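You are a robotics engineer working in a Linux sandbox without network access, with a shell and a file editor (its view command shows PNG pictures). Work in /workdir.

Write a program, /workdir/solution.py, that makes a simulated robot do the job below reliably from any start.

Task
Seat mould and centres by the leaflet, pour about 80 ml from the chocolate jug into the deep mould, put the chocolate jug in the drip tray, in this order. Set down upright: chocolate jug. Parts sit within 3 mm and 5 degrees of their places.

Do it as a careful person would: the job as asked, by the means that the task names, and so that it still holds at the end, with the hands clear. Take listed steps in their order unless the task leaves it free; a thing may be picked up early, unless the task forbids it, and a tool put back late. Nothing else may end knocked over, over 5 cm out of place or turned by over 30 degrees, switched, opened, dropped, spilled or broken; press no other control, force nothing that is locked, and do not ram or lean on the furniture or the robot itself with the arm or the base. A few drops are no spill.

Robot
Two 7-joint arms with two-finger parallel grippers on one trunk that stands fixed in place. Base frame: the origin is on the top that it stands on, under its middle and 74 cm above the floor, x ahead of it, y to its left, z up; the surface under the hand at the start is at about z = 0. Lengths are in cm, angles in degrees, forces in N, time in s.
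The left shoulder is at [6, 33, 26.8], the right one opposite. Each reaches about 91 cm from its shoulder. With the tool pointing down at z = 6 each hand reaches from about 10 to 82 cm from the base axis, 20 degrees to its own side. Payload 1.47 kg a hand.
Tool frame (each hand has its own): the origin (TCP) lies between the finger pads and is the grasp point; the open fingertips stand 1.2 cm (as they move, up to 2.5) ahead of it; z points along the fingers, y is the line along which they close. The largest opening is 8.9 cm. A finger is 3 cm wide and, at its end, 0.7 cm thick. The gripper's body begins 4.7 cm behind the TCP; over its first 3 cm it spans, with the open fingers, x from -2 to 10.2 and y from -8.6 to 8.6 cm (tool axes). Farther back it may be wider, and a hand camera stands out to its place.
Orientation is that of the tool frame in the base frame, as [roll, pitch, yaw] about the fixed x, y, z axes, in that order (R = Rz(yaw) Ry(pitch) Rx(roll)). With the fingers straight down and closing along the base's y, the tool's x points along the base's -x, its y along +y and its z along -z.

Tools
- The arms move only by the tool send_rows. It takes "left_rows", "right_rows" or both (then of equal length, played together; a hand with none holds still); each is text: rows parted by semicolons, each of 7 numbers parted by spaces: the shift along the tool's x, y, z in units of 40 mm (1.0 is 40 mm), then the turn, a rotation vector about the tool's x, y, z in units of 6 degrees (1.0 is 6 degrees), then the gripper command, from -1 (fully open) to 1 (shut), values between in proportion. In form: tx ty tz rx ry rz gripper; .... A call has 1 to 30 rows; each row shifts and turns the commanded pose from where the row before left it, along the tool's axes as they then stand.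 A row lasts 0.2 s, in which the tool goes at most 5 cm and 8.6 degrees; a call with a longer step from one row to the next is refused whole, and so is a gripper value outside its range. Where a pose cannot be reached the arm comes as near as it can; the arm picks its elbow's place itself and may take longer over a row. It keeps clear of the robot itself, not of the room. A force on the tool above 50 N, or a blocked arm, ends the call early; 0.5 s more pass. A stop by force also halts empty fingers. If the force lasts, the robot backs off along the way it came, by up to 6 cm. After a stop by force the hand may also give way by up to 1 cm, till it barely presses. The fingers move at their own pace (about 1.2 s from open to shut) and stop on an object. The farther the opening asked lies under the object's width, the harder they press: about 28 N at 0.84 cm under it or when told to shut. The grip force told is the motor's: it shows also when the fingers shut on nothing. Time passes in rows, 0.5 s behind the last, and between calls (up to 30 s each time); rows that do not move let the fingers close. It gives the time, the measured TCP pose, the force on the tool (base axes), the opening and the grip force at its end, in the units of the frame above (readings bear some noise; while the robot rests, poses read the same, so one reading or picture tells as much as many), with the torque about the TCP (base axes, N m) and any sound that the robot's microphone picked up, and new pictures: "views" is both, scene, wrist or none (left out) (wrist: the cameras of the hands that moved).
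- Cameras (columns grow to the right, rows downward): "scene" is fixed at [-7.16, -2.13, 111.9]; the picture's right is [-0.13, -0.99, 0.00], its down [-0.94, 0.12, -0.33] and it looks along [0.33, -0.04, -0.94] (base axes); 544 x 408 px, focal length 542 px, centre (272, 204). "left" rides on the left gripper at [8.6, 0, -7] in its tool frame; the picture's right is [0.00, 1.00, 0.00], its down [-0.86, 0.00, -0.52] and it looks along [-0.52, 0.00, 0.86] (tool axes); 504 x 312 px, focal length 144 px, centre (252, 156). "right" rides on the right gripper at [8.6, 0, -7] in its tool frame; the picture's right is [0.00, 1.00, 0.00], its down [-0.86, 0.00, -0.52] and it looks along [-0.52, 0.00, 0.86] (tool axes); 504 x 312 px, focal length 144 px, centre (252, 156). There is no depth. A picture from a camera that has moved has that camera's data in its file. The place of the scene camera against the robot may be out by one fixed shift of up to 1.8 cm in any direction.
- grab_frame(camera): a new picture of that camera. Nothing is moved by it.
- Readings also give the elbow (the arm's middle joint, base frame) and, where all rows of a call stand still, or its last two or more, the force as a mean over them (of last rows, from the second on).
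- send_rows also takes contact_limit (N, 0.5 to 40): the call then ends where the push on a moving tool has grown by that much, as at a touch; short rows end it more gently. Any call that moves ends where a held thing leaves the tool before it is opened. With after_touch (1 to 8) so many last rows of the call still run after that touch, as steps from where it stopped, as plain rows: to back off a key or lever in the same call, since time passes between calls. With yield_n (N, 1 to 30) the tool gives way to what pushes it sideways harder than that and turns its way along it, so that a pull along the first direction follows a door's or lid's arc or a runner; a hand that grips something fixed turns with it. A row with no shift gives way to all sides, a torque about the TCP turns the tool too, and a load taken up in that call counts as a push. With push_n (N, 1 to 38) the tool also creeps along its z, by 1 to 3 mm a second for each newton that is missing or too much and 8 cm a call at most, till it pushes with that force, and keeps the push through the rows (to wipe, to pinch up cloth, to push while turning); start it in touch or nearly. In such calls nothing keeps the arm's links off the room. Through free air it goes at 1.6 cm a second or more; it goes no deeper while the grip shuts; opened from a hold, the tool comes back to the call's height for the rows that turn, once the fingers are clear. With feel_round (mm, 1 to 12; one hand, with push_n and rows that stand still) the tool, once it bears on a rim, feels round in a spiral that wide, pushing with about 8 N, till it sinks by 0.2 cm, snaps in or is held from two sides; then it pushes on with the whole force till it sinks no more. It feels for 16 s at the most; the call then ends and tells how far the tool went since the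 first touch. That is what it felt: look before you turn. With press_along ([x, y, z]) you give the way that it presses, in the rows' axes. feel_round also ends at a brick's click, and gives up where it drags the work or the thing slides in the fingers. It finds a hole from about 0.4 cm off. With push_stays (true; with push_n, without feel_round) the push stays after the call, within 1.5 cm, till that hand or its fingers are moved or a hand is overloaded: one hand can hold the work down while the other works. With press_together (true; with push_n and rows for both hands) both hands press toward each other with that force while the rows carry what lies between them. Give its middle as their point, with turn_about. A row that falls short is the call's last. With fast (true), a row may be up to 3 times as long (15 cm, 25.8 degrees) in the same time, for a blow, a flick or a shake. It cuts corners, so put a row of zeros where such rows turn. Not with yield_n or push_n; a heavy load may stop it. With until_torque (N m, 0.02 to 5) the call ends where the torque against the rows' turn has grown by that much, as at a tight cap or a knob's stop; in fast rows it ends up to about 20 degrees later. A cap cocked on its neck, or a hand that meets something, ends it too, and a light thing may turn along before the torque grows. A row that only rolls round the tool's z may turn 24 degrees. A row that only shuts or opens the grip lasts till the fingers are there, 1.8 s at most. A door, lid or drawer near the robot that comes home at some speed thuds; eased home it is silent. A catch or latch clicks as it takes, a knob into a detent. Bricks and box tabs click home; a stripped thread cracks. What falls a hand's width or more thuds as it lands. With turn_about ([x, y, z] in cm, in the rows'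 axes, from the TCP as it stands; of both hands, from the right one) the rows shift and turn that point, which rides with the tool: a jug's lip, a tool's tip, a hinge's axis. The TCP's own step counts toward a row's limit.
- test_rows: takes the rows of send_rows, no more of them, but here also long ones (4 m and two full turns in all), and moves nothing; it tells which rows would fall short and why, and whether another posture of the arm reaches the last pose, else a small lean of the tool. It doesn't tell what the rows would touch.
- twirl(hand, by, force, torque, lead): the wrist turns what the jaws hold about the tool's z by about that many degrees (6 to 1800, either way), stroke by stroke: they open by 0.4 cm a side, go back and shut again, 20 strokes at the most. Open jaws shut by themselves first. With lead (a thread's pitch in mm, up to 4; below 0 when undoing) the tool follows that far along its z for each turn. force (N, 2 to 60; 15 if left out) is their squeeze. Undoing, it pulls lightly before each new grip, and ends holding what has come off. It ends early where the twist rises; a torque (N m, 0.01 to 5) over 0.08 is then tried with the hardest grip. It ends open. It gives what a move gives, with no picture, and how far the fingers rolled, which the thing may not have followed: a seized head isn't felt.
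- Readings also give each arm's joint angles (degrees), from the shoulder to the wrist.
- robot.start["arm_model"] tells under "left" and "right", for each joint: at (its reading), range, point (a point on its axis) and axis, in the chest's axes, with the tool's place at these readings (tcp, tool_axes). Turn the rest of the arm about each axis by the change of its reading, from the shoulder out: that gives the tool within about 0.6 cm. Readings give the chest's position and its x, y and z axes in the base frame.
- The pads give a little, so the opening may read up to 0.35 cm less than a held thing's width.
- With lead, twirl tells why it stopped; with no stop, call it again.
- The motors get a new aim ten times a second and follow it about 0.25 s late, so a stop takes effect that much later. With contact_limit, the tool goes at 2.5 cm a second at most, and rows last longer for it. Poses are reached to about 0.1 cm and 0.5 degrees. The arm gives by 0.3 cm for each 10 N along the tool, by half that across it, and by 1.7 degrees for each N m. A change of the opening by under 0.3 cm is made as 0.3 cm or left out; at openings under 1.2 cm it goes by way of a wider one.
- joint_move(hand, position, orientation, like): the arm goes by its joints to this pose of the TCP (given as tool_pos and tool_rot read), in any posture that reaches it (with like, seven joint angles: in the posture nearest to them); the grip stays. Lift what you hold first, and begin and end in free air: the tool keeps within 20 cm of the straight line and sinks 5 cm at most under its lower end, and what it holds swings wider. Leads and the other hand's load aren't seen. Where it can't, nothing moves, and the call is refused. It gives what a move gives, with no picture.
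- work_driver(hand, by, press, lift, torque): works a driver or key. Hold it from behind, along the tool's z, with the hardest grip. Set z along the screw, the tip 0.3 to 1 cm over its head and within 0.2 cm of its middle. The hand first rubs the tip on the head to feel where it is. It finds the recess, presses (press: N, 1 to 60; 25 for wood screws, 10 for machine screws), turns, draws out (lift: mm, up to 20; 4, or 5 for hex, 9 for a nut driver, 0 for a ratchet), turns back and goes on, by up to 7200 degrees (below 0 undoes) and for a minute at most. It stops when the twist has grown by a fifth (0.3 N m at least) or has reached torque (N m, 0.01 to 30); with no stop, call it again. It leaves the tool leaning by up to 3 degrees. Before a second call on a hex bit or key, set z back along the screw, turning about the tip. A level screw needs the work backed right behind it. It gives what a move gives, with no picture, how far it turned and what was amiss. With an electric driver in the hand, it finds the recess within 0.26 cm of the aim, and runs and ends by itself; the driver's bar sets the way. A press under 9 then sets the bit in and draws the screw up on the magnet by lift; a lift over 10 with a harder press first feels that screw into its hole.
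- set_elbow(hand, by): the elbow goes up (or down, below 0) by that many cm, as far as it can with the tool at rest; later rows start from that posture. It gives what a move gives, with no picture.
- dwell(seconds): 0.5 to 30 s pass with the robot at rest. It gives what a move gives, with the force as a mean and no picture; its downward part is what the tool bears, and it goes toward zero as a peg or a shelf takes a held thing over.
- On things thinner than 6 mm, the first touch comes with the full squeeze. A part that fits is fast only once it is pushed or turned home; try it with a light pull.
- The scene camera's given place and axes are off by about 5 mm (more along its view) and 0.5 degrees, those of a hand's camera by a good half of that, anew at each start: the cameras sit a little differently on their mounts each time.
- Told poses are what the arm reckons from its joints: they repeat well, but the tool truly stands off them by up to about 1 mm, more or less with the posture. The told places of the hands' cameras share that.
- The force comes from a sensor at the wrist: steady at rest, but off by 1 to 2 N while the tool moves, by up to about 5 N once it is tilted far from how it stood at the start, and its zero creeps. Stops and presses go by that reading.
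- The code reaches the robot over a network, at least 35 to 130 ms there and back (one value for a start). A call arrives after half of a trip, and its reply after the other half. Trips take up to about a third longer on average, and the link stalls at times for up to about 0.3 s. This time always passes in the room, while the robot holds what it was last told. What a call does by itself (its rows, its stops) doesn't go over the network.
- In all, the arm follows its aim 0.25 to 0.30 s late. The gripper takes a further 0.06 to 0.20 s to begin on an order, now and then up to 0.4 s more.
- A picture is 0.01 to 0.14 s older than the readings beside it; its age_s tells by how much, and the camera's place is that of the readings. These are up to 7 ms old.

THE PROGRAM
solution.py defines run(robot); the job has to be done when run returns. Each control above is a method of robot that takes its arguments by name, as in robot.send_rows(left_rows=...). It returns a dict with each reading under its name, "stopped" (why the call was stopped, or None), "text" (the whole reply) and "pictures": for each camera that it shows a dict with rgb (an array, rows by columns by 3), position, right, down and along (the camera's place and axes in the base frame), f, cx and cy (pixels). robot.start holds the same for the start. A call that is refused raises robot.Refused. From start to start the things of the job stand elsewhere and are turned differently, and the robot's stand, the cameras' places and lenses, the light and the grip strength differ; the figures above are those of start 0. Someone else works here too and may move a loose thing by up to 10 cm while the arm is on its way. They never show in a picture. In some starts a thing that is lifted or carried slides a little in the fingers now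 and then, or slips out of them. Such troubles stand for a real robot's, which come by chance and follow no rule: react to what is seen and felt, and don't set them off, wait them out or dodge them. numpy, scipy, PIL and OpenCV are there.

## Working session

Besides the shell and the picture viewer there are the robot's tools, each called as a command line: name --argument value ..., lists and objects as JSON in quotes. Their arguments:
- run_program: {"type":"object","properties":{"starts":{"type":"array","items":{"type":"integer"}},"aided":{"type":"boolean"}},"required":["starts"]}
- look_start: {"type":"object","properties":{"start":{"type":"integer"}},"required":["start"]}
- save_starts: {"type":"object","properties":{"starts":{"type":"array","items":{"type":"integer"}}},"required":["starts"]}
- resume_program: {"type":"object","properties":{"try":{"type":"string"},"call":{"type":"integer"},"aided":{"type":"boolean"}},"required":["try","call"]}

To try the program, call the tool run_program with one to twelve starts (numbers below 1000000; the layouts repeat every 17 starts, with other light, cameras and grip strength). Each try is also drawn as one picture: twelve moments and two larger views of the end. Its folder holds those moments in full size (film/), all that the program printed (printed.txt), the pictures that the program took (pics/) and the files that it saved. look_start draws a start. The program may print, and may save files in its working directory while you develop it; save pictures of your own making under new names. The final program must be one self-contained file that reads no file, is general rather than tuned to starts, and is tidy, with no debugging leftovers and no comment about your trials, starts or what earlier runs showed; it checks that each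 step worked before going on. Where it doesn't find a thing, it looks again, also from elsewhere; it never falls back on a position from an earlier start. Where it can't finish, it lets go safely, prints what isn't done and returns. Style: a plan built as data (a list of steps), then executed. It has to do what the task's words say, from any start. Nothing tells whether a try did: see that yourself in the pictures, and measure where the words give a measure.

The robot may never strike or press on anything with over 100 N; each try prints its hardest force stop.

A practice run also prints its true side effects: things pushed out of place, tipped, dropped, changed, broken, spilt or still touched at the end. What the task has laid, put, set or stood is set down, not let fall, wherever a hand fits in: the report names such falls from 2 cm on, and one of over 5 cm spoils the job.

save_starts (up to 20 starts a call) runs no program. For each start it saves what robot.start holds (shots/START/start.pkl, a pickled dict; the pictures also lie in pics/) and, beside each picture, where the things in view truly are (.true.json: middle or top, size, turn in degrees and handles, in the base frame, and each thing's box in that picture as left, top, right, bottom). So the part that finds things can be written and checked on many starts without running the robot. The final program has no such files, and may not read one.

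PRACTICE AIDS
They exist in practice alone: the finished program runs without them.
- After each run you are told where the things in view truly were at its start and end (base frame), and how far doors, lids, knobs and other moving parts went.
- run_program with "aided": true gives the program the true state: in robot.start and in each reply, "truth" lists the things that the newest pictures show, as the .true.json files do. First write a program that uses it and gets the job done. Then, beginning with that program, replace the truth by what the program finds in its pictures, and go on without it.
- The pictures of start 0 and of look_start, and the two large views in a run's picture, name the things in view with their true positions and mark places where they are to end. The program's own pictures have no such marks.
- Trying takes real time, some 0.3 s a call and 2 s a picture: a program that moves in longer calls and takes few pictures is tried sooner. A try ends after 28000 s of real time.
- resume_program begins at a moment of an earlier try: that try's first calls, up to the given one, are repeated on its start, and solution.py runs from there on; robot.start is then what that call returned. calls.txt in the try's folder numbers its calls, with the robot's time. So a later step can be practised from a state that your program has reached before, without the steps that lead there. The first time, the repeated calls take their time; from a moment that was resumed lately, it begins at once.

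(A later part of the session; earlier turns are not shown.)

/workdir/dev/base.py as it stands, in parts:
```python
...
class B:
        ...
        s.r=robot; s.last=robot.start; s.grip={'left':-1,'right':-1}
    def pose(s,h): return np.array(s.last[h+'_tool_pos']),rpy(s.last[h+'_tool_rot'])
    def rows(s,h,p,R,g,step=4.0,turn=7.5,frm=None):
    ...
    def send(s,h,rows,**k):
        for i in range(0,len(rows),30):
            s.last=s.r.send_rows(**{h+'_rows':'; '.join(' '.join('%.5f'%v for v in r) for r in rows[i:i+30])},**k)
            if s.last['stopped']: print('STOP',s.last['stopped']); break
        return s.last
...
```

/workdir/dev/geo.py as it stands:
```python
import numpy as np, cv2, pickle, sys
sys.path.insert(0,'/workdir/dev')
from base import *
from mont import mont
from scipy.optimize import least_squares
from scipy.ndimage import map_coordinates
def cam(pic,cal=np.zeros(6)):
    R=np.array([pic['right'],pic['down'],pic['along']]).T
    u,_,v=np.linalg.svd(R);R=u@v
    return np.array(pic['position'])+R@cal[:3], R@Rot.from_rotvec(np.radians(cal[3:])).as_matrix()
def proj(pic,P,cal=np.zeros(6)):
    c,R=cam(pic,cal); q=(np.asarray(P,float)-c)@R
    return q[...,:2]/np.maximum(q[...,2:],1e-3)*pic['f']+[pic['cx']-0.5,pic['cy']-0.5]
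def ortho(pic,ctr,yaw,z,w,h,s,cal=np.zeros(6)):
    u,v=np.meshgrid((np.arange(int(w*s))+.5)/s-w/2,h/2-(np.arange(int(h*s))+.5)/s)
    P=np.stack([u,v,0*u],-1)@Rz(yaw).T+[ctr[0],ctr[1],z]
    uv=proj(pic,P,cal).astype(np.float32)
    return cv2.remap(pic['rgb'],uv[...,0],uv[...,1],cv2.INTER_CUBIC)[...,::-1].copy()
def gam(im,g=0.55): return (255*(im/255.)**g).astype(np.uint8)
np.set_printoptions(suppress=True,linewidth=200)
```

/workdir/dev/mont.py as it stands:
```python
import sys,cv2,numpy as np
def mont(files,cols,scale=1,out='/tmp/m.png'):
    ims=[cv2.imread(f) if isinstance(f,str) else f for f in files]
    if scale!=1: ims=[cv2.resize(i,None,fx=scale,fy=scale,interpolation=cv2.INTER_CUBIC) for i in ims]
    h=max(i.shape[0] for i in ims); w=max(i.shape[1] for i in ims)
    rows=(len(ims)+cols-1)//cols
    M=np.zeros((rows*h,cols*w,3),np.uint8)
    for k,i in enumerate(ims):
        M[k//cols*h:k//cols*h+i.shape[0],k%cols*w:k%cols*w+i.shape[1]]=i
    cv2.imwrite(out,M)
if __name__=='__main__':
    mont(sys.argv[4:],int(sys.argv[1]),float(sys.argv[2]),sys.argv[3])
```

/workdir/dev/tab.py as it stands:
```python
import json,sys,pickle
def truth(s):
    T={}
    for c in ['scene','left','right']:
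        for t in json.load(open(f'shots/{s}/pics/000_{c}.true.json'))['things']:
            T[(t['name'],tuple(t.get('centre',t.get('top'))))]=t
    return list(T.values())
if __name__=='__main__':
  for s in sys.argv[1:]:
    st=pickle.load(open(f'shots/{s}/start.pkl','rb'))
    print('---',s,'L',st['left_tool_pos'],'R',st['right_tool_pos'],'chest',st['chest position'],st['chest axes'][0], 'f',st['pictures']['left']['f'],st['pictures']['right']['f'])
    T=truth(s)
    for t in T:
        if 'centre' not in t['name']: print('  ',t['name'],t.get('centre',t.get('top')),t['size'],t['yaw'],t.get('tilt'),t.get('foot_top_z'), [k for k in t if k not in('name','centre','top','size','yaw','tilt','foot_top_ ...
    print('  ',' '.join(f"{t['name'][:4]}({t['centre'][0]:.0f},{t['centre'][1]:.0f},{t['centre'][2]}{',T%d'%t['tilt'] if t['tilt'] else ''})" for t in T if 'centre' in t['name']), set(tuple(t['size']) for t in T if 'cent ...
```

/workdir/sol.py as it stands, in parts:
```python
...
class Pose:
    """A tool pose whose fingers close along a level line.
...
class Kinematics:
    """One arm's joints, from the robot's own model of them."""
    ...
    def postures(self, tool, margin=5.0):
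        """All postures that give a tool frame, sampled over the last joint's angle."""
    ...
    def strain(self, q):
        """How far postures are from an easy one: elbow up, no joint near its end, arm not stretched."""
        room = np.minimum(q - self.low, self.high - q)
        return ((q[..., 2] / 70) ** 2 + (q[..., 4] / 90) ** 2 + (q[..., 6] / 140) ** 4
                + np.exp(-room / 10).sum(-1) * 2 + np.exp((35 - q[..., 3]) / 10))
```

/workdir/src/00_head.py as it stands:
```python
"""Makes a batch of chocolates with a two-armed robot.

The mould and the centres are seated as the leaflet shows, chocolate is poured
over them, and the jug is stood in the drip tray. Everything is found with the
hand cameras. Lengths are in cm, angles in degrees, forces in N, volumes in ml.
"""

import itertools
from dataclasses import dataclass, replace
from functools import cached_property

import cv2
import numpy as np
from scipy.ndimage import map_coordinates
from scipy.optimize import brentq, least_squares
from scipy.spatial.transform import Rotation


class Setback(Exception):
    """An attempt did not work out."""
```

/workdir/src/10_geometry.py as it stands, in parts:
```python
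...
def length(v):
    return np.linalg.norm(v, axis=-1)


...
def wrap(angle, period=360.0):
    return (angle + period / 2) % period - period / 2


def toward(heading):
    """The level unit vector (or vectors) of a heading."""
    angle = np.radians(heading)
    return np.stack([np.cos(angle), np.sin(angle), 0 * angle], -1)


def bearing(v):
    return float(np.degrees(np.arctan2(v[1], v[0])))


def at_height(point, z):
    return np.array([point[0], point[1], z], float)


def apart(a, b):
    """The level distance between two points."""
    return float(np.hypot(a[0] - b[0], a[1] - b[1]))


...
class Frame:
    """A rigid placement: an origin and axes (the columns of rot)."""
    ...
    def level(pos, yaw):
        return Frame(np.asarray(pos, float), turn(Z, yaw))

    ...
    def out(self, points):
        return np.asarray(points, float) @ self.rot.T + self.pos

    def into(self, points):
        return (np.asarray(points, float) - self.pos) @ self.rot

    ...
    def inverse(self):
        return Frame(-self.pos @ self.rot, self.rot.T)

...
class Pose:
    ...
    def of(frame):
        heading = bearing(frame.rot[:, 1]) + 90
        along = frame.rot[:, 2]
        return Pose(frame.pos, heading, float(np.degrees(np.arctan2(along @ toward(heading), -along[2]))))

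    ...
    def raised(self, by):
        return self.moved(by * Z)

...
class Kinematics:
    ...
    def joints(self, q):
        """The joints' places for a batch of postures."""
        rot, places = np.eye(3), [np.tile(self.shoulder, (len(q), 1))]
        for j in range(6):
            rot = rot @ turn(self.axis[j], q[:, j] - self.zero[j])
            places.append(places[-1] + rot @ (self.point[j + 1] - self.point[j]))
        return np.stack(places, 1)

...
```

View /tmp/m.png

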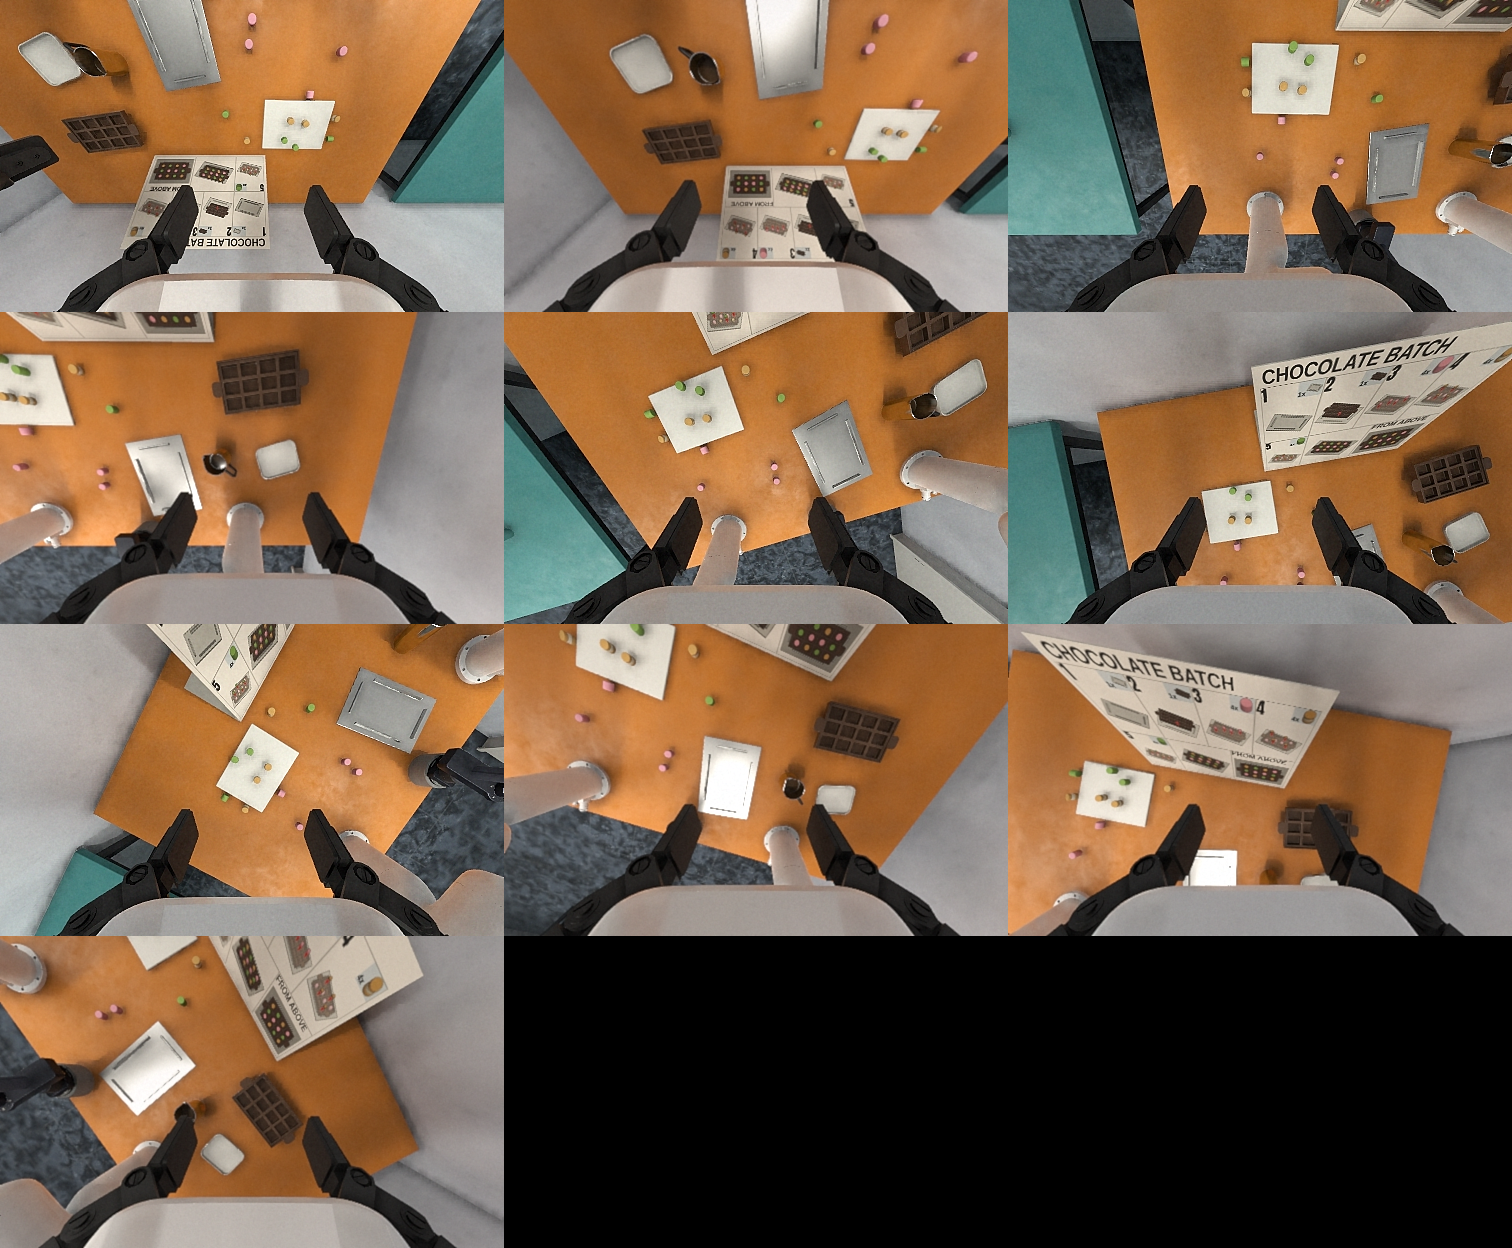

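```bash
cd /workdir && ./py - <<'E'
import pickle,numpy as np
from mont import mont
for r in ['004','005']:
    d=pickle.load(open(f'runs/{r}_start0/S.pkl','rb'))
    print(r,[(i,s['tag'],s['hand'][0]) for i,s in enumerate(d)])
d=pickle.load(open('runs/005_start0/S.pkl','rb'))
print(d[0]['pose'],d[0]['pic'].keys())
mont([s['pic']['rgb'][...,::-1].copy() for s in d[:16]],4,0.9,'/tmp/m.png')
E
```

```text
004 [(0, 'carrier', 'r'), (1, 'carrier', 'r'), (2, 'carrier', 'r'), (3, 'carrier', 'r'), (4, 'carrier', 'r'), (5, 'carrier', 'r'), (6, 'mould', 'r'), (7, 'mould', 'r'), (8, 'mould', 'r'), (9, 'mould', 'r'), (10, 'mould', 'r'), (11, 'mould', 'r'), (12, 'mould', 'r'), (13, 'jug', 'r'), (14, 'jug', 'r'), (15, 'jug', 'r'), (16, 'jug', 'r'), (17, 'tray', 'r'), (18, 'tray', 'r'), (19, 'fing', 'r'), (20, 'fing', 'r'), (21, 'fing', 'r'), (22, 'fing', 'r'), (23, 'fing', 'r'), (24, 'fing', 'r'), (25, 'fing', 'r')]
005 [(0, 'mouldgrip', 'r'), (1, 'mouldheld', 'r'), (2, 'mouldheld', 'r'), (3, 'seated', 'r'), (4, 'pre', 'l'), (5, 'cgrip', 'l'), (6, 'cheld', 'l'), (7, 'placed', 'l'), (8, 'pre', 'l'), (9, 'cgrip', 'l'), (10, 'cheld', 'l'), (11, 'placed', 'l'), (12, 'pre', 'l'), (13, 'cgrip', 'l'), (14, 'cheld', 'l'), (15, 'placed', 'l'), (16, 'pre', 'l'), (17, 'cgrip', 'l'), (18, 'cheld', 'l'), (19, 'placed', 'l')]
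(array([ 46.28, -34.92,   4.94]), array([[ 1.33985369e-01, -9.90983200e-01, -4.67699068e-04],
       [-9.90977162e-01, -1.33986185e-01,  3.45917691e-03],
       [-3.49065142e-03,  1.22731686e-16, -9.99993908e-01]])) dict_keys(['position', 'right', 'down', 'along', 'f', 'cx', 'cy', 'age_s', 'rgb'])
```

View /tmp/m.png

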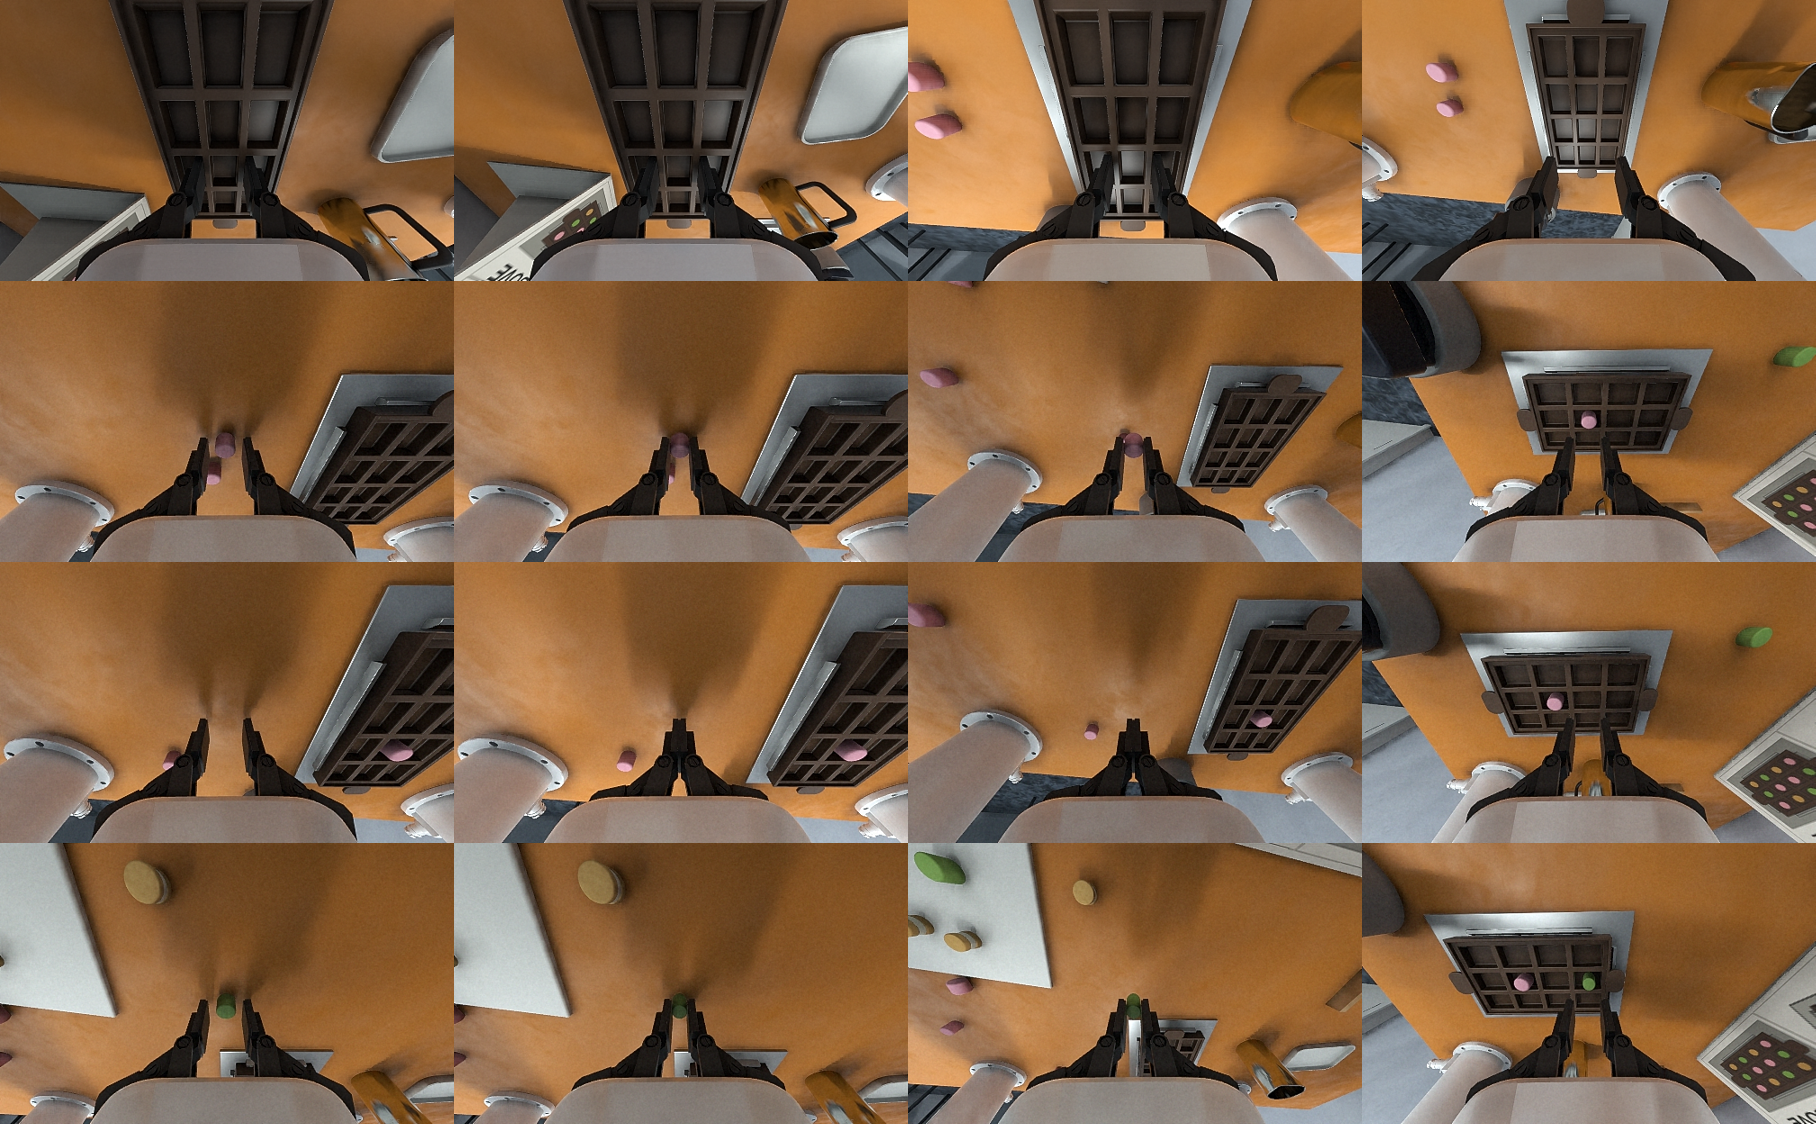

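```bash
cd /workdir && ./py - <<'E'
import pickle,numpy as np,cv2
from mont import mont
from geo import gam
d=pickle.load(open('runs/005_start0/S.pkl','rb'))
ims=[]
for i in [4,5,6,12,13,14,16,17,18]:
    ims.append(gam(cv2.resize(d[i]['pic']['rgb'][150:215,215:290,::-1].copy(),None,fx=4,fy=4,interpolation=cv2.INTER_CUBIC),0.7))
ims.append(cv2.resize(d[12]['pic']['rgb'][12:77,125:200,::-1].copy(),None,fx=4,fy=4,interpolation=cv2.INTER_CUBIC))
ims.append(cv2.resize(d[14]['pic']['rgb'][70:135,0:75,::-1].copy(),None,fx=4,fy=4,interpolation=cv2.INTER_CUBIC))
ims.append(cv2.resize(d[19]['pic']['rgb'][120:185,200:275,::-1].copy(),None,fx=4,fy=4,interpolation=cv2.INTER_CUBIC))
mont(ims,6,1,'/tmp/m.png')
d=pickle.load(open('runs/004_start0/S.pkl','rb'))
print(d[19].keys())
mont([gam(s['pic']['rgb'][160:312,40:464,::-1].copy(),0.5) for s in d[19:26]],2,2,'/tmp/m2.png')
E
grep -i -n "grip" runs/004_start0/printed.txt | head -20
```

```text
dict_keys(['tag', 'hand', 'pic', 'pose', 'opening', 'q'])
44:right grip -1 8.89 0.2
46:right grip -0.5 6.69 0.1
48:right grip 0 4.49 0.1
50:right grip 0.3 3.08 0.0
52:right grip 0.55 2.0 0.1
54:right grip 0.8 0.79 0.0
56:right grip 1 0.0 22.8
```

View /tmp/m.png

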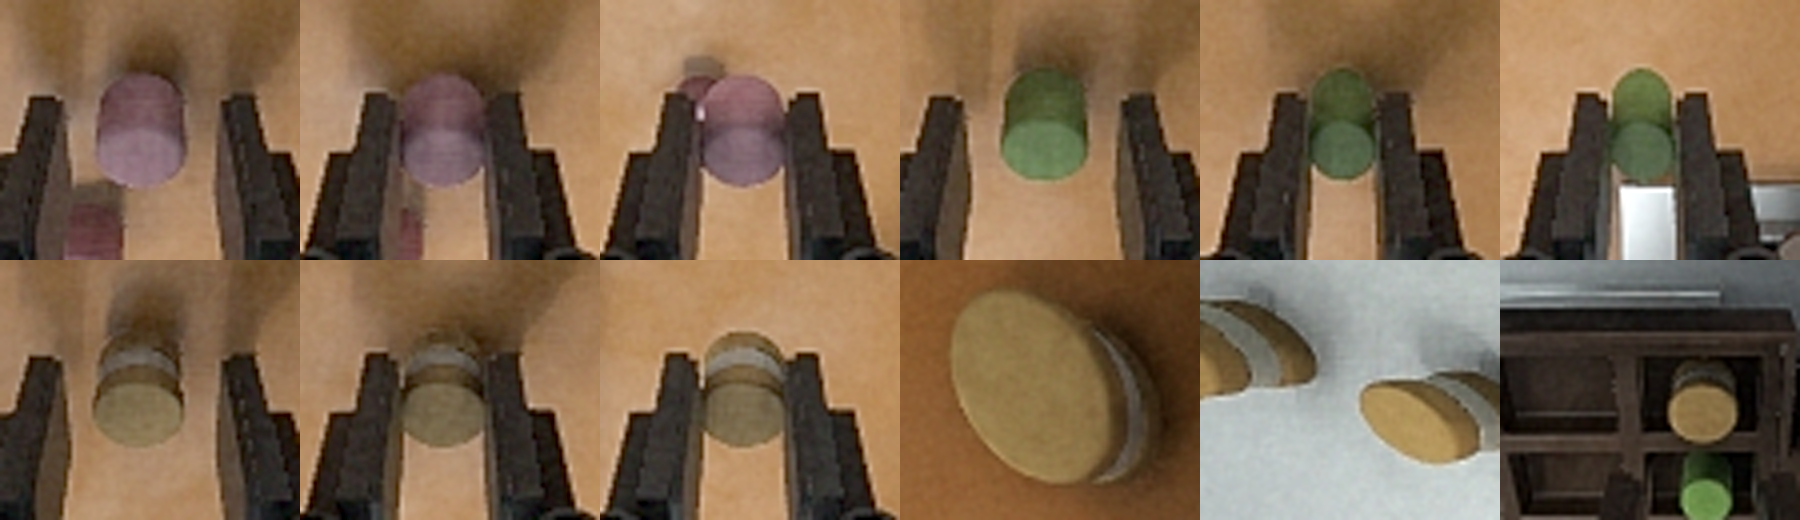

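View /tmp/m2.png

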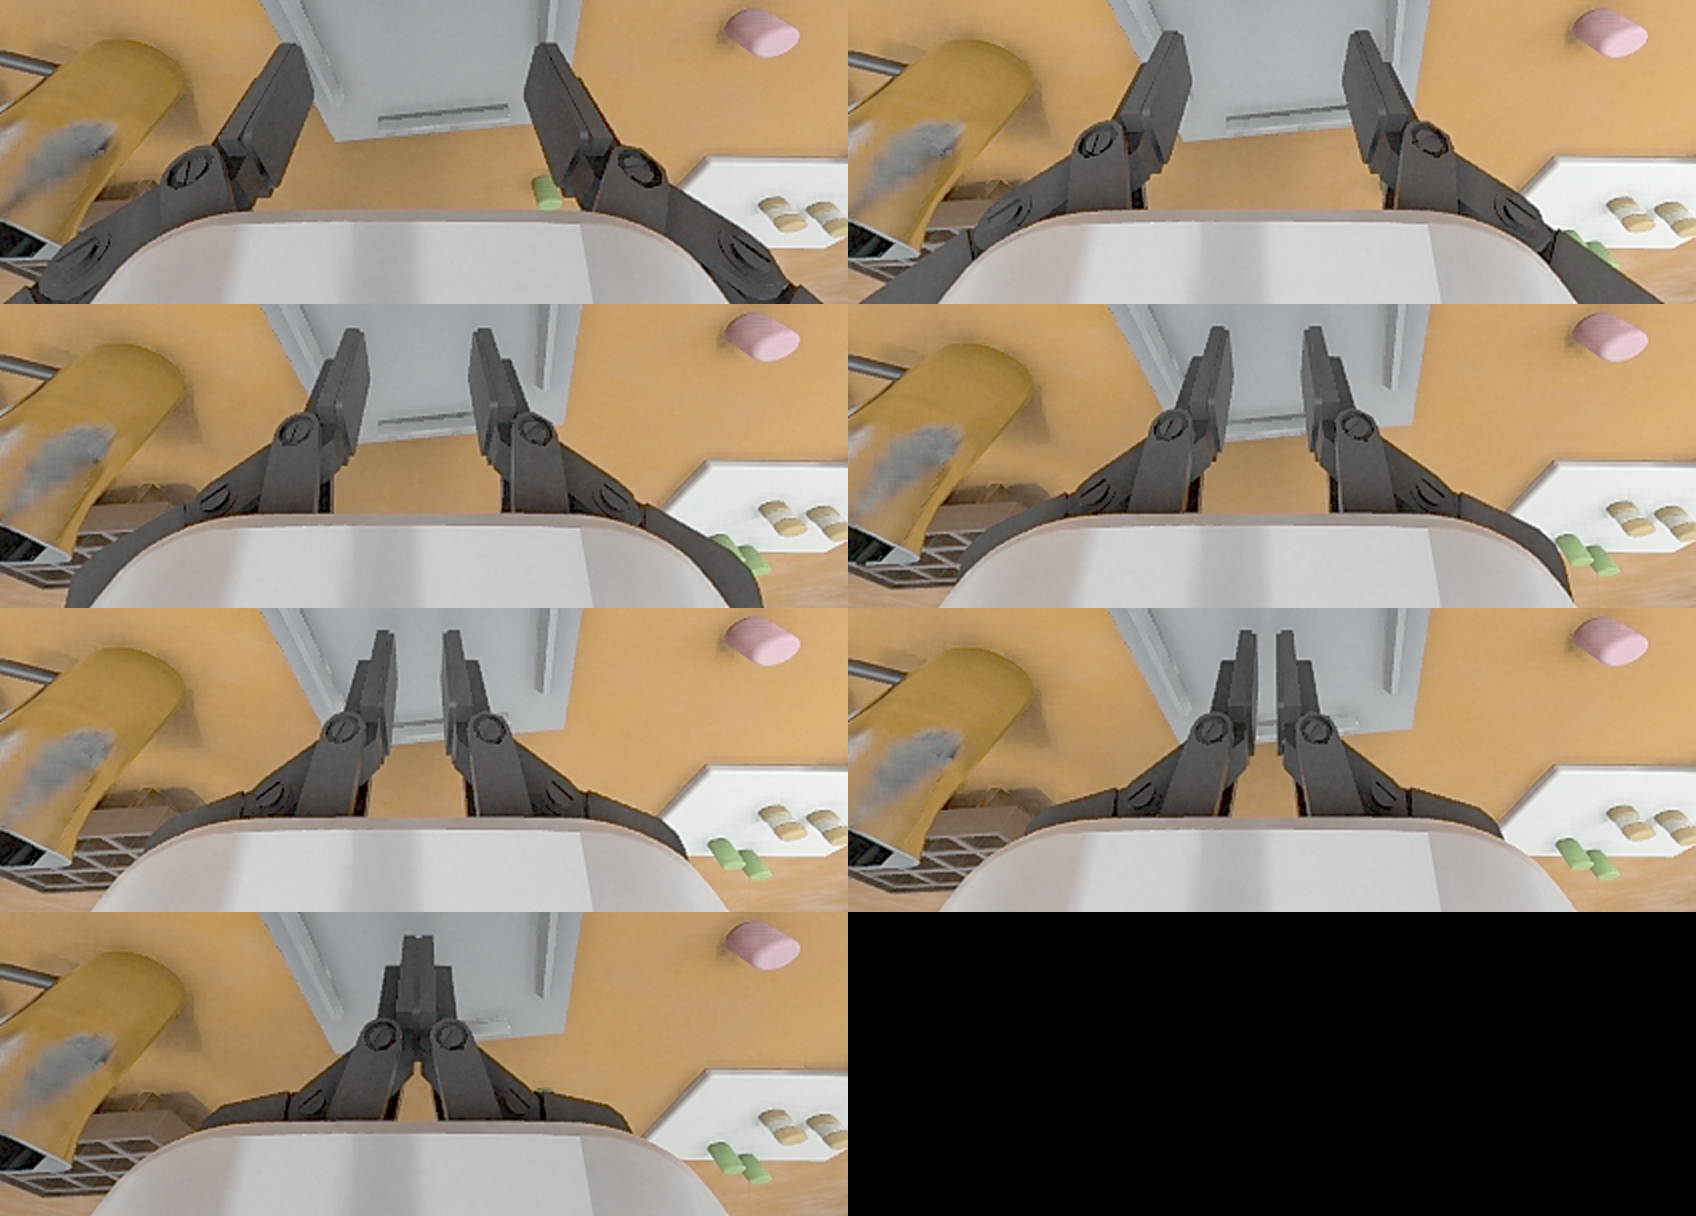

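```bash
cd /workdir
./py - <<'E'
import pickle,numpy as np,json
from sol import *
np.set_printoptions(suppress=True,precision=2,linewidth=200)
st=pickle.load(open('shots/0/start.pkl','rb'))
K=Kinematics(st,'right')
print(K.low,K.high)
print(np.linalg.norm(np.diff(K.point,axis=0),axis=1))
print((K.point-K.tcp)@K.rot, K.axis@K.rot)
for p in [0,10,20,30,35,40,45,50,55,60,65]:
    r=60
    while len(K.postures(Pose(np.array([6+r,-33,6.9]),0,p).frame)): r+=.25
    print(p,r,end='; ')
print()
for p in [-30,-10,0,30,60]:
  for rel in [0,45,90,-90,120,-120]:
    ok=[r for r in range(10,90,2) if len(q:=K.postures(Pose(np.array([6+r,-33,4]),rel,p).frame)) and K.strain(q).min()<2.5]
    print(p,rel,(ok[0],ok[-1]) if ok else None,end='; ')
  print()
from tab import truth
for s in range(17):
    T={t['name']:t for t in truth(s)}
    print(s,*[f"{n.split()[-1]}({T[n].get('centre',T[n].get('top'))[0]:.0f},{T[n].get('centre',T[n].get('top'))[1]:.0f},{T[n]['yaw']:.0f})" for n in ['steel carrier','deep mould','chocolate jug','drip tray'] if n in T], [n for n in T if 'centre' not in n and n not in ['steel carrier','deep mould','chocolate jug','drip tray']])
print([t for t in truth(0) if t['tilt' if 'tilt' in t else 'yaw'] and 'centre' in t['name']])
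E
cat runs/010_start17/printed.txt | head -20; ls runs/010_start17; cat runs/010_start17/calls.txt | head
```

```text
[-175. -116. -175.   -3. -175.  -95. -175.] [175. 118. 175. 181. 175. 178. 175.]
[ 0.   29.3   5.25 35.12  0.   12.32]
[[ 28.06 -13.68  14.1 ]
 [ 28.06 -13.68  14.1 ]
 [ 34.92 -28.63 -10.15]
 [ 31.26 -25.97 -12.82]
 [  5.61  -5.12 -24.68]
 [  5.61  -5.12 -24.68]
 [ -0.    -0.   -14.98]] [[-0.   -0.   -1.  ]
 [ 0.91  0.42 -0.  ]
 [ 0.23 -0.51 -0.83]
 [ 0.68  0.7  -0.24]
 [-0.73  0.67 -0.13]
 [ 0.67  0.74  0.  ]
 [-0.    0.    1.  ]]
0 72.5; 10 76.75; 20 80.5; 30 84.0; 35 85.25; 40 86.5; 45 87.25; 50 88.0; 55 88.5; 60 88.75; 65 88.5; 
-30 0 (10, 58); -30 45 (10, 62); -30 90 (18, 70); -30 -90 (18, 70); -30 120 (24, 76); -30 -120 (24, 76); 
-10 0 (18, 66); -10 45 (18, 68); -10 90 (22, 72); -10 -90 (22, 72); -10 120 (24, 74); -10 -120 (24, 74); 
0 0 (22, 72); 0 45 (22, 72); 0 90 (22, 72); 0 -90 (22, 72); 0 120 (22, 72); 0 -120 (22, 72); 
30 0 (34, 82); 30 45 (22, 80); 30 90 (20, 70); 30 -90 (20, 70); 30 120 (16, 64); 30 -120 (16, 64); 
60 0 (40, 86); 60 45 (14, 82); 60 90 (12, 68); 60 -90 (12, 68); 60 120 (10, 56); 60 -120 (10, 56); 
0 carrier(21,-8,9) mould(47,-37,-82) jug(26,-27,-128) tray(27,-43,-73) []
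1 carrier(28,-9,170) mould(49,-34,-89) jug(35,-27,-128) tray(27,-48,-114) []
2 carrier(28,5,144) mould(51,-27,-107) jug(21,-17,179) tray(30,-36,-54) []
3 carrier(30,-1,95) mould(43,-32,-84) jug(22,-25,140) tray(28,-44,-91) []
4 carrier(42,3,-107) mould(46,-30,-94) jug(22,-20,140) tray(28,-37,-82) []
5 carrier(48,-15,-15) mould(72,12,-1) jug(67,-2,-94) tray(88,-8,17) []
6 carrier(26,-9,163) mould(36,-44,-88) jug(22,-29,154) tray(16,-50,-63) []
7 carrier(33,-1,-75) mould(46,-31,-86) jug(31,-23,82) tray(22,-40,-56) []
8 carrier(51,-1,-110) mould(80,11,-5) jug(71,-6,108) tray(91,-11,29) []
9 carrier(28,4,169) mould(50,-26,-77) jug(28,-21,-1) tray(28,-37,-56) []
10 carrier(30,8,-87) mould(42,-31,-92) jug(23,-18,-90) tray(25,-36,-87) []
11 carrier(21,3,-5) mould(42,-27,-89) jug(24,-17,111) tray(20,-36,-95) []
12 carrier(36,8,2) mould(49,-29,-84) jug(23,-16,-139) tray(26,-34,-129) []
13 carrier(41,8,-88) mould(49,-22,-68) jug(17,-16,-144) tray(30,-36,-79) []
14 carrier(26,-2,7) mould(46,-28,-99) jug(25,-23,47) tray(22,-42,-62) []
15 carrier(22,-7,-161) mould(45,-33,-90) jug(31,-26,106) tray(23,-42,-103) []
16 carrier(28,-4,4) mould(41,-32,-86) jug(22,-23,59) tray(24,-39,-61) []
[{'name': 'biscuit centre', 'centre': [42.3, 38.3, 1.3], 'size': [2.1, 2.0, 2.0], 'yaw': -122.0, 'tilt': 21, 'foot_top_z': [-0.2, 2.7], 'box': [415, 123, 427, 131]}, {'name': 'marzipan centre', 'centre': [49.6, 38.5, 1.0], 'size': [2.1, 2.0, 2.0], 'yaw': 179.0, 'tilt': 90, 'foot_top_z': [-0.3, 2.4], 'box': [404, 143, 414, 149]}, {'name': 'marshmallow centre', 'centre': [35.1, 28.6, 1.0], 'size': [2.1, 2.0, 2.0], 'yaw': -89.0, 'tilt': 90, 'foot_top_z': [-0.3, 2.4], 'box': [398, 101, 409, 109]}]
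S.pkl
calls.txt
film
film.png
pics
printed.txt
solution.py
1 3.5 s joint_move
2 3.5 s grab_frame
3 7.0 s joint_move
4 7.0 s grab_frame
5 8.8 s joint_move
6 8.8 s grab_frame
7 10.2 s joint_move
8 10.3 s grab_frame
9 12.7 s joint_move
10 12.7 s grab_frame
```

```bash
cd /workdir && cat > src/20_things.py <<'E'
# ---------------------------------------------------------------- the things and the hand


@dataclass(frozen=True)
class Prism:
    """A rounded rectangle about (x, y), drawn out from low to high; a cylinder if the corners take up the sides."""

    long: float
    wide: float
    low: float
    high: float
    corner: float = 0.0
    x: float = 0.0
    y: float = 0.0

    @property
    def core(self):
        return np.array([self.long, self.wide]) / 2 - self.corner

    def distance(self, points):
        """Signed distance from the surface, negative inside."""
        over = abs(points[..., :2] - (self.x, self.y)) - self.core
        side = length(np.maximum(over, 0)) + np.minimum(over.max(-1), 0) - self.corner
        cap = np.maximum(self.low - points[..., 2], points[..., 2] - self.high)
        return np.hypot(np.maximum(side, 0), np.maximum(cap, 0)) + np.minimum(np.maximum(side, cap), 0)

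    def outline(self, step):
        """Points round the rectangle at z = 0, anticlockwise, and their outward normals."""
        corners = np.array([[1, -1], [1, 1], [-1, 1], [-1, -1], [1, -1]]) * self.core
        points, headings = [], []
        for side, (a, b) in enumerate(zip(corners, corners[1:])):
            straight, bent = round(length(b - a) / step), round(self.corner * np.pi / 2 / step)
            points += [a + (b - a) * (i + 0.5) / straight for i in range(straight)] + [b] * bent
            headings += [90.0 * side] * straight + [90 * (side + (i + 0.5) / bent) for i in range(bent)]
        normals = toward(np.array(headings))
        return np.pad(np.array(points) + (self.x, self.y), ((0, 0), (0, 1))) + self.corner * normals, normals

    def skin(self, step):
        """Points on the lower and upper edge."""
        points = self.outline(step)[0]
        return np.concatenate([points + self.low * Z, points + self.high * Z])


def cylinder(radius, low, high):
    return Prism(2 * radius, 2 * radius, low, high, radius)


@dataclass(eq=False)
class Thing:
    name: str
    frame: Frame
    parts: tuple

    def distance(self, points):
        local = self.frame.into(points)
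        return np.min([part.distance(local) for part in self.parts], 0)


CENTRE = cylinder(1.05, -1.0, 1.0)
BOARD = Prism(22.0, 17.0, 0.0, 0.8, 0.3)
TRAY = Prism(12.4, 10.4, 0.0, 1.3, 2.0)
TRAY_FLOOR = 0.4
CARRIER = Prism(25.0, 17.0, 0.0, 0.55)
CARRIER_BARS = Prism(21.4, 14.0, 0.0, 1.4)
MOULD = Prism(19.4, 12.0, 0.0, 1.9)
MOULD_TABS = Prism(23.8, 3.5, 1.6, 1.9, 1.0)
MOULD_REST = Prism(19.4, 12.0, 0.0, 2.0)
CAVITY_FLOOR, DIVIDER_TOP = 0.35, 1.4
CAVITY_PITCH = np.array([4.5, 3.5, 0.0])
JUG = cylinder(2.85, 0.0, 8.5)
JUG_SPOUT = Prism(2.0, 2.0, 7.0, 8.5, 1.0, x=2.7)
JUG_HANDLE = Prism(2.8, 0.8, 2.4, 7.8, x=-4.1)
SHEET = Prism(42.0, 29.7, -0.1, 0.0, y=14.85)
SHEET_STAND = Prism(42.0, 29.7, -14.0, 0.0, y=14.85)

MOULD_WALLS = (replace(MOULD, high=DIVIDER_TOP),
               *(replace(MOULD, wide=0.6, y=side * 5.7) for side in (1, -1)),
               *(replace(MOULD_TABS, long=2.8, x=side * 10.5) for side in (1, -1)),
               *(replace(MOULD, long=0.6, x=side * 9.4) for side in (1, -1)))
PARTS = {"board": (BOARD,), "tray": (TRAY,), "carrier": (CARRIER, CARRIER_BARS), "mould": MOULD_WALLS,
         "jug": (JUG, JUG_SPOUT, JUG_HANDLE), "leaflet": (SHEET_STAND,)}

FULL_OPENING = 8.89
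FINGER_WIDTH = 3.0
CAMERA_PLACE = np.array([8.6, 0.0, -7.0])


def fingertip(opening):
    """How far the fingertips stand ahead of the TCP."""
    return float(np.interp(opening, [0.0, 2.0, 3.2, 4.4, 5.7, FULL_OPENING], [2.53, 2.54, 2.49, 2.38, 2.18, 1.25]))


def grid(xs, ys, zs, *rest):
    return np.array([(*point, *rest) for point in itertools.product(xs, ys, zs)], float)


def hand_spheres(opening):
    """Spheres (x, y, z, radius) in tool axes that cover the hand; those of the bulky parts include a margin."""
    tip, inner = fingertip(opening), opening / 2
    across = np.linspace(-FINGER_WIDTH / 2, FINGER_WIDTH / 2, 5)
    finger = np.concatenate([grid(across, [inner, inner + 0.7], [tip, tip - 0.9], 0.0),
                             grid(across[::2], [inner + 0.1, inner + 1.2], [tip - 2.0, tip - 3.4], 0.1),
                             grid([-0.8, 0.8], [inner + 1.5], [tip - 5.0], 1.3),
                             grid([-0.6, 0.6], [inner / 2 + 4.0], [-4.6], 1.6)])
    return np.concatenate([finger, finger * [1, -1, 1, 1],
                           grid([0], np.linspace(-6.6, 6.6, 7), [-7.0], 2.7),
                           grid([3.5, 6.0, 8.6], [-1.2, 1.2], [-7.0], 2.6),
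                           grid([0], [0], [-11.0, -15.0, -19.0, -24.0], 5.2)])
E
cat > src/40_arms.py <<'E'
# ---------------------------------------------------------------- the arms

WIDEST_TWIST = 125.0
TRAVEL_ROOM = 1.0
BRISK, STEADY, GENTLE, CREEP = (3.5, 7.0), (2.0, 6.0), (1.0, 3.0), (0.3, 1.5)


def as_path(poses):
    """Poses as the lines (x, y, z, heading, pitch) of an array."""
    path = np.array([[*pose.pos, pose.heading, pose.pitch] for pose in poses])
    path[:, 3] = np.unwrap(path[:, 3], period=360)
    return path


def paced(path, pace):
    """The poses along a path in equal steps of at most pace = (cm, degrees), without its start."""
    steps = np.diff(path, axis=0)
    marks = np.cumsum([0, *np.maximum(length(steps[:, :3]) / pace[0], length(steps[:, 3:]) / pace[1]) + 1e-6])
    stops = np.linspace(0, marks[-1], int(marks[-1]) + 2)[1:]
    lines = np.stack([np.interp(stops, marks, column) for column in path.T], 1)
    return [Pose(line[:3], *line[3:]) for line in lines]


class Arm:
    """One arm with its hand and camera."""

    def __init__(self, rig, hand):
        self.rig, self.hand = rig, hand
        self.model = Kinematics(rig.robot.start, hand)
        self.camera = Camera()
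        self.asked = FULL_OPENING
        self.held, self.hold = None, None
        self.home = Pose(self.model.shoulder * (0, 1.08, 0) + (30, 0, 37), 0.0, 15.0)

    def reading(self, name):
        return self.rig.readings[f"{self.hand}_{name}"]

    @property
    def frame(self):
        rot = Rotation.from_euler("xyz", self.reading("tool_rot"), degrees=True).as_matrix()
        return Frame(np.array(self.reading("tool_pos")), rot)

    @property
    def pose(self):
        return Pose.of(self.frame)

    def azimuth(self, point):
        return bearing(point - self.model.shoulder)

    def twist(self, pose):
        return wrap(pose.heading - self.azimuth(pose.pos))

    def easiest(self, pose):
        """The easiest posture for a pose, or None."""
        postures = self.model.postures(pose.frame) if abs(self.twist(pose)) <= WIDEST_TWIST else []
        return postures[self.model.strain(postures).argmin()] if len(postures) else None

    def link_spheres(self, posture):
        shoulder, _, _, elbow, wrist, _ = self.model.joints(posture[None])[0][:6]
        points = np.concatenate([np.linspace(shoulder, elbow, 4)[2:], np.linspace(elbow, wrist, 7)[1:]])
        return points, np.full(len(points), 5.5)

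    def room(self, poses, opening=None, touching=(), load=()):
        """The least gap between the hand, with what it holds, and everything that it is not to touch."""
        spheres = hand_spheres(self.asked if opening is None else opening)
        if self.held and opening is None:
            load = self.hold.out(np.concatenate([part.skin(0.8) for part in self.held.parts]))
        if len(load):
            spheres = np.concatenate([spheres, np.pad(load, ((0, 0), (0, 1)))])
        points = np.concatenate([pose.frame.out(spheres[:, :3]) for pose in poses])
        return self.rig.gap(points, np.tile(spheres[:, 3], len(poses)), (self.held, *touching))

    def effort(self, poses):
        """How awkward the worst of some poses is for the arm; infinite if one is out of reach."""
        worst = 0.0
        for pose in poses:
            posture = self.easiest(pose)
            if posture is None or self.rig.gap(*self.link_spheres(posture), (self.held,)) < 0.5:
                return np.inf
            worst = max(worst, self.model.strain(posture))
        return worst + (0.0 if self is self.rig.active else 0.6)

    def rows(self, poses):
        frames = [self.frame] + [pose.frame for pose in poses]
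        steps = [a.inverse() @ b for a, b in zip(frames, frames[1:])]
        return [[*step.pos / 4, *Rotation.from_matrix(step.rot).as_rotvec(degrees=True) / 6] for step in steps]

    def send(self, control, rows, **options):
        grip = 1 - 2 * self.asked / FULL_OPENING
        text = "; ".join(" ".join(f"{value:.5f}" for value in (*row, grip)) for row in rows)
        return self.rig.call(control, **{f"{self.hand}_rows": text}, **options)

    def passes(self, poses):
        """Whether the robot finds that it can go through these poses."""
        poses = poses[::-(len(poses) // 30 + 1)][::-1]
        return f"{self.hand} hand would fall short" not in self.send("test_rows", self.rows(poses))

    def play(self, poses, **options):
        """Goes through poses, one a row, and returns why it stopped early, if it did."""
        for first in range(0, len(poses), 29):
            stopped = self.send("send_rows", self.rows(poses[first:first + 29]) + [[0] * 6], **options)["stopped"]
            if stopped:
                return stopped
        return None

    def follow(self, path, pace):
        poses = paced(path, pace)
        stopped = self.play(poses)
        if stopped or length(self.frame.pos - poses[-1].pos) > 1.0:
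            raise Setback(f"the {self.hand} arm did not get through: {stopped or 'it fell short'}")

    def line(self, goal, pace=STEADY):
        self.follow(as_path([self.pose, goal]), pace)

    def rise(self, by, pace=STEADY):
        self.line(self.pose.raised(by), pace)

    def feel(self, goal, limit, pace=CREEP):
        """Goes straight toward a pose until it meets that force; returns whether it did."""
        return bool(self.play(paced(as_path([self.pose, goal]), pace), contact_limit=limit))

    def swing(self, start, goal, bend):
        """The path between two poses: straight at bend 0, round the shoulder at bend 1."""
        share = np.linspace(0, 1, 25)
        shoulder = self.model.shoulder
        azimuth = self.azimuth(start.pos) + share * (self.azimuth(goal.pos) - self.azimuth(start.pos))
        radius = np.linspace(apart(start.pos, shoulder), apart(goal.pos, shoulder), 25)
        points = np.linspace(start.pos, goal.pos, 25)
        points[:, :2] += bend * (shoulder + radius[:, None] * toward(azimuth) - points)[:, :2]
        heading = azimuth + np.linspace(self.twist(start), self.twist(goal), 25)
        return np.column_stack([points, heading, np.linspace(start.pitch, goal.pitch, 25)])

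    def routes(self, goal):
        """Ways to a pose as lists of legs, the low and short ones first."""
        start = self.pose
        for bend in (0, 1):
            yield [self.swing(start, goal, bend)]
        top = max(start.pos[2], goal.pos[2])
        for height in [top] + [height for height in (11, 16, 24, 36) if height > top + 1]:
            a, b = (replace(pose, pos=at_height(pose.pos, height)) for pose in (start, goal))
            for bend in (0, 1, -1):
                across = self.swing(a, b, bend)
                up, down = across[[0, 0]], across[[-1, -1]]
                up[0, 2], down[1, 2] = start.pos[2], goal.pos[2]
                yield [leg for leg in (up, across, down) if np.ptp(leg, axis=0).max() > 0.05]

    def travel(self, goal, pace=BRISK):
        """Goes to a pose by the first way that keeps clear of everything."""
        self.rig.give_way_to(self)
        needed = min(TRAVEL_ROOM, self.room([self.pose, goal]) - 0.05)
        for legs in self.routes(goal):
            poses = paced(np.concatenate(legs or [as_path([goal])] * 2), (1.2, 5.0))
            if self.room(poses) >= needed and self.effort(poses[::-6]) < np.inf and self.passes(poses[::-3][::-1]):
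                for leg in legs:
                    self.follow(leg, pace)
                return self.ease_elbow(goal)
        raise Blocked(f"the {self.hand} arm finds no clear way to {np.round(goal.pos)}")

    def ease_elbow(self, pose):
        sunk = self.model.joints(self.easiest(pose)[None])[0, 3, 2] - self.reading("elbow")[2]
        if sunk > 5:
            self.rig.call("set_elbow", hand=self.hand, by=float(sunk))

    def unwind(self):
        """Goes home by its joints, into the easiest posture."""
        orientation = Rotation.from_matrix(self.home.frame.rot).as_euler("xyz", degrees=True)
        self.rig.call("joint_move", hand=self.hand, position=self.home.pos.tolist(),
                      orientation=orientation.tolist(), like=self.easiest(self.home).tolist())

    def grip(self, opening):
        self.asked = opening
        self.send("send_rows", [[0] * 6])

    def take(self, thing):
        """Notes that a thing now rides with the hand."""
        self.held, self.hold = thing, self.frame.inverse() @ thing.frame

    def let_go(self, opening):
        if self.held:
            self.held.frame = self.frame @ self.hold
        self.held = None
        self.grip(opening)

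    def look(self):
        picture = self.rig.call("grab_frame", camera=self.hand)["pictures"][self.hand]
        return View(picture, self.camera, self.frame, self.reading("opening"))


class Rig:
    """The robot, its latest readings and the things round it."""

    def __init__(self, robot):
        self.robot, self.readings = robot, dict(robot.start)
        self.arms = [Arm(self, "left"), Arm(self, "right")]
        self.active = None
        self.things = []
        posts = [(np.zeros(3), (cylinder(5.4, 0, 2), cylinder(4.0, 0, 110)))]
        posts += [(at_height(arm.model.shoulder, 0), (cylinder(6.6, 0, 32),)) for arm in self.arms]
        self.posts = [Thing("post", Frame.level(place, 0), parts) for place, parts in posts]

    def call(self, control, **arguments):
        try:
            reply = getattr(self.robot, control)(**arguments)
        except self.robot.Refused as refusal:
            raise Setback(f"{control} was refused: {refusal}") from None
        self.readings.update(reply)
        return reply

    def gap(self, points, radii, touching=()):
        """The least gap between some spheres and the table, the robot's posts or a thing."""
        least = np.inf if "table" in touching else (points[:, 2] - radii).min()
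        for thing in self.things + self.posts:
            if thing not in touching:
                least = min(least, (thing.distance(points) - radii).min())
        return least

    def give_way_to(self, arm):
        """Sends the other arm home before this one works."""
        other = self.active
        if other not in (None, arm):
            other.travel(other.home)
        self.active = arm
E
cat >> src/00_head.py <<'E'



class Blocked(Setback):
    """A move was given up before it began."""
E
sed -n 1,40p src/00_head.py | tail -12
```

```text
from scipy.ndimage import map_coordinates
from scipy.optimize import brentq, least_squares
from scipy.spatial.transform import Rotation


class Setback(Exception):
    """An attempt did not work out."""



class Blocked(Setback):
    """A move was given up before it began."""
```

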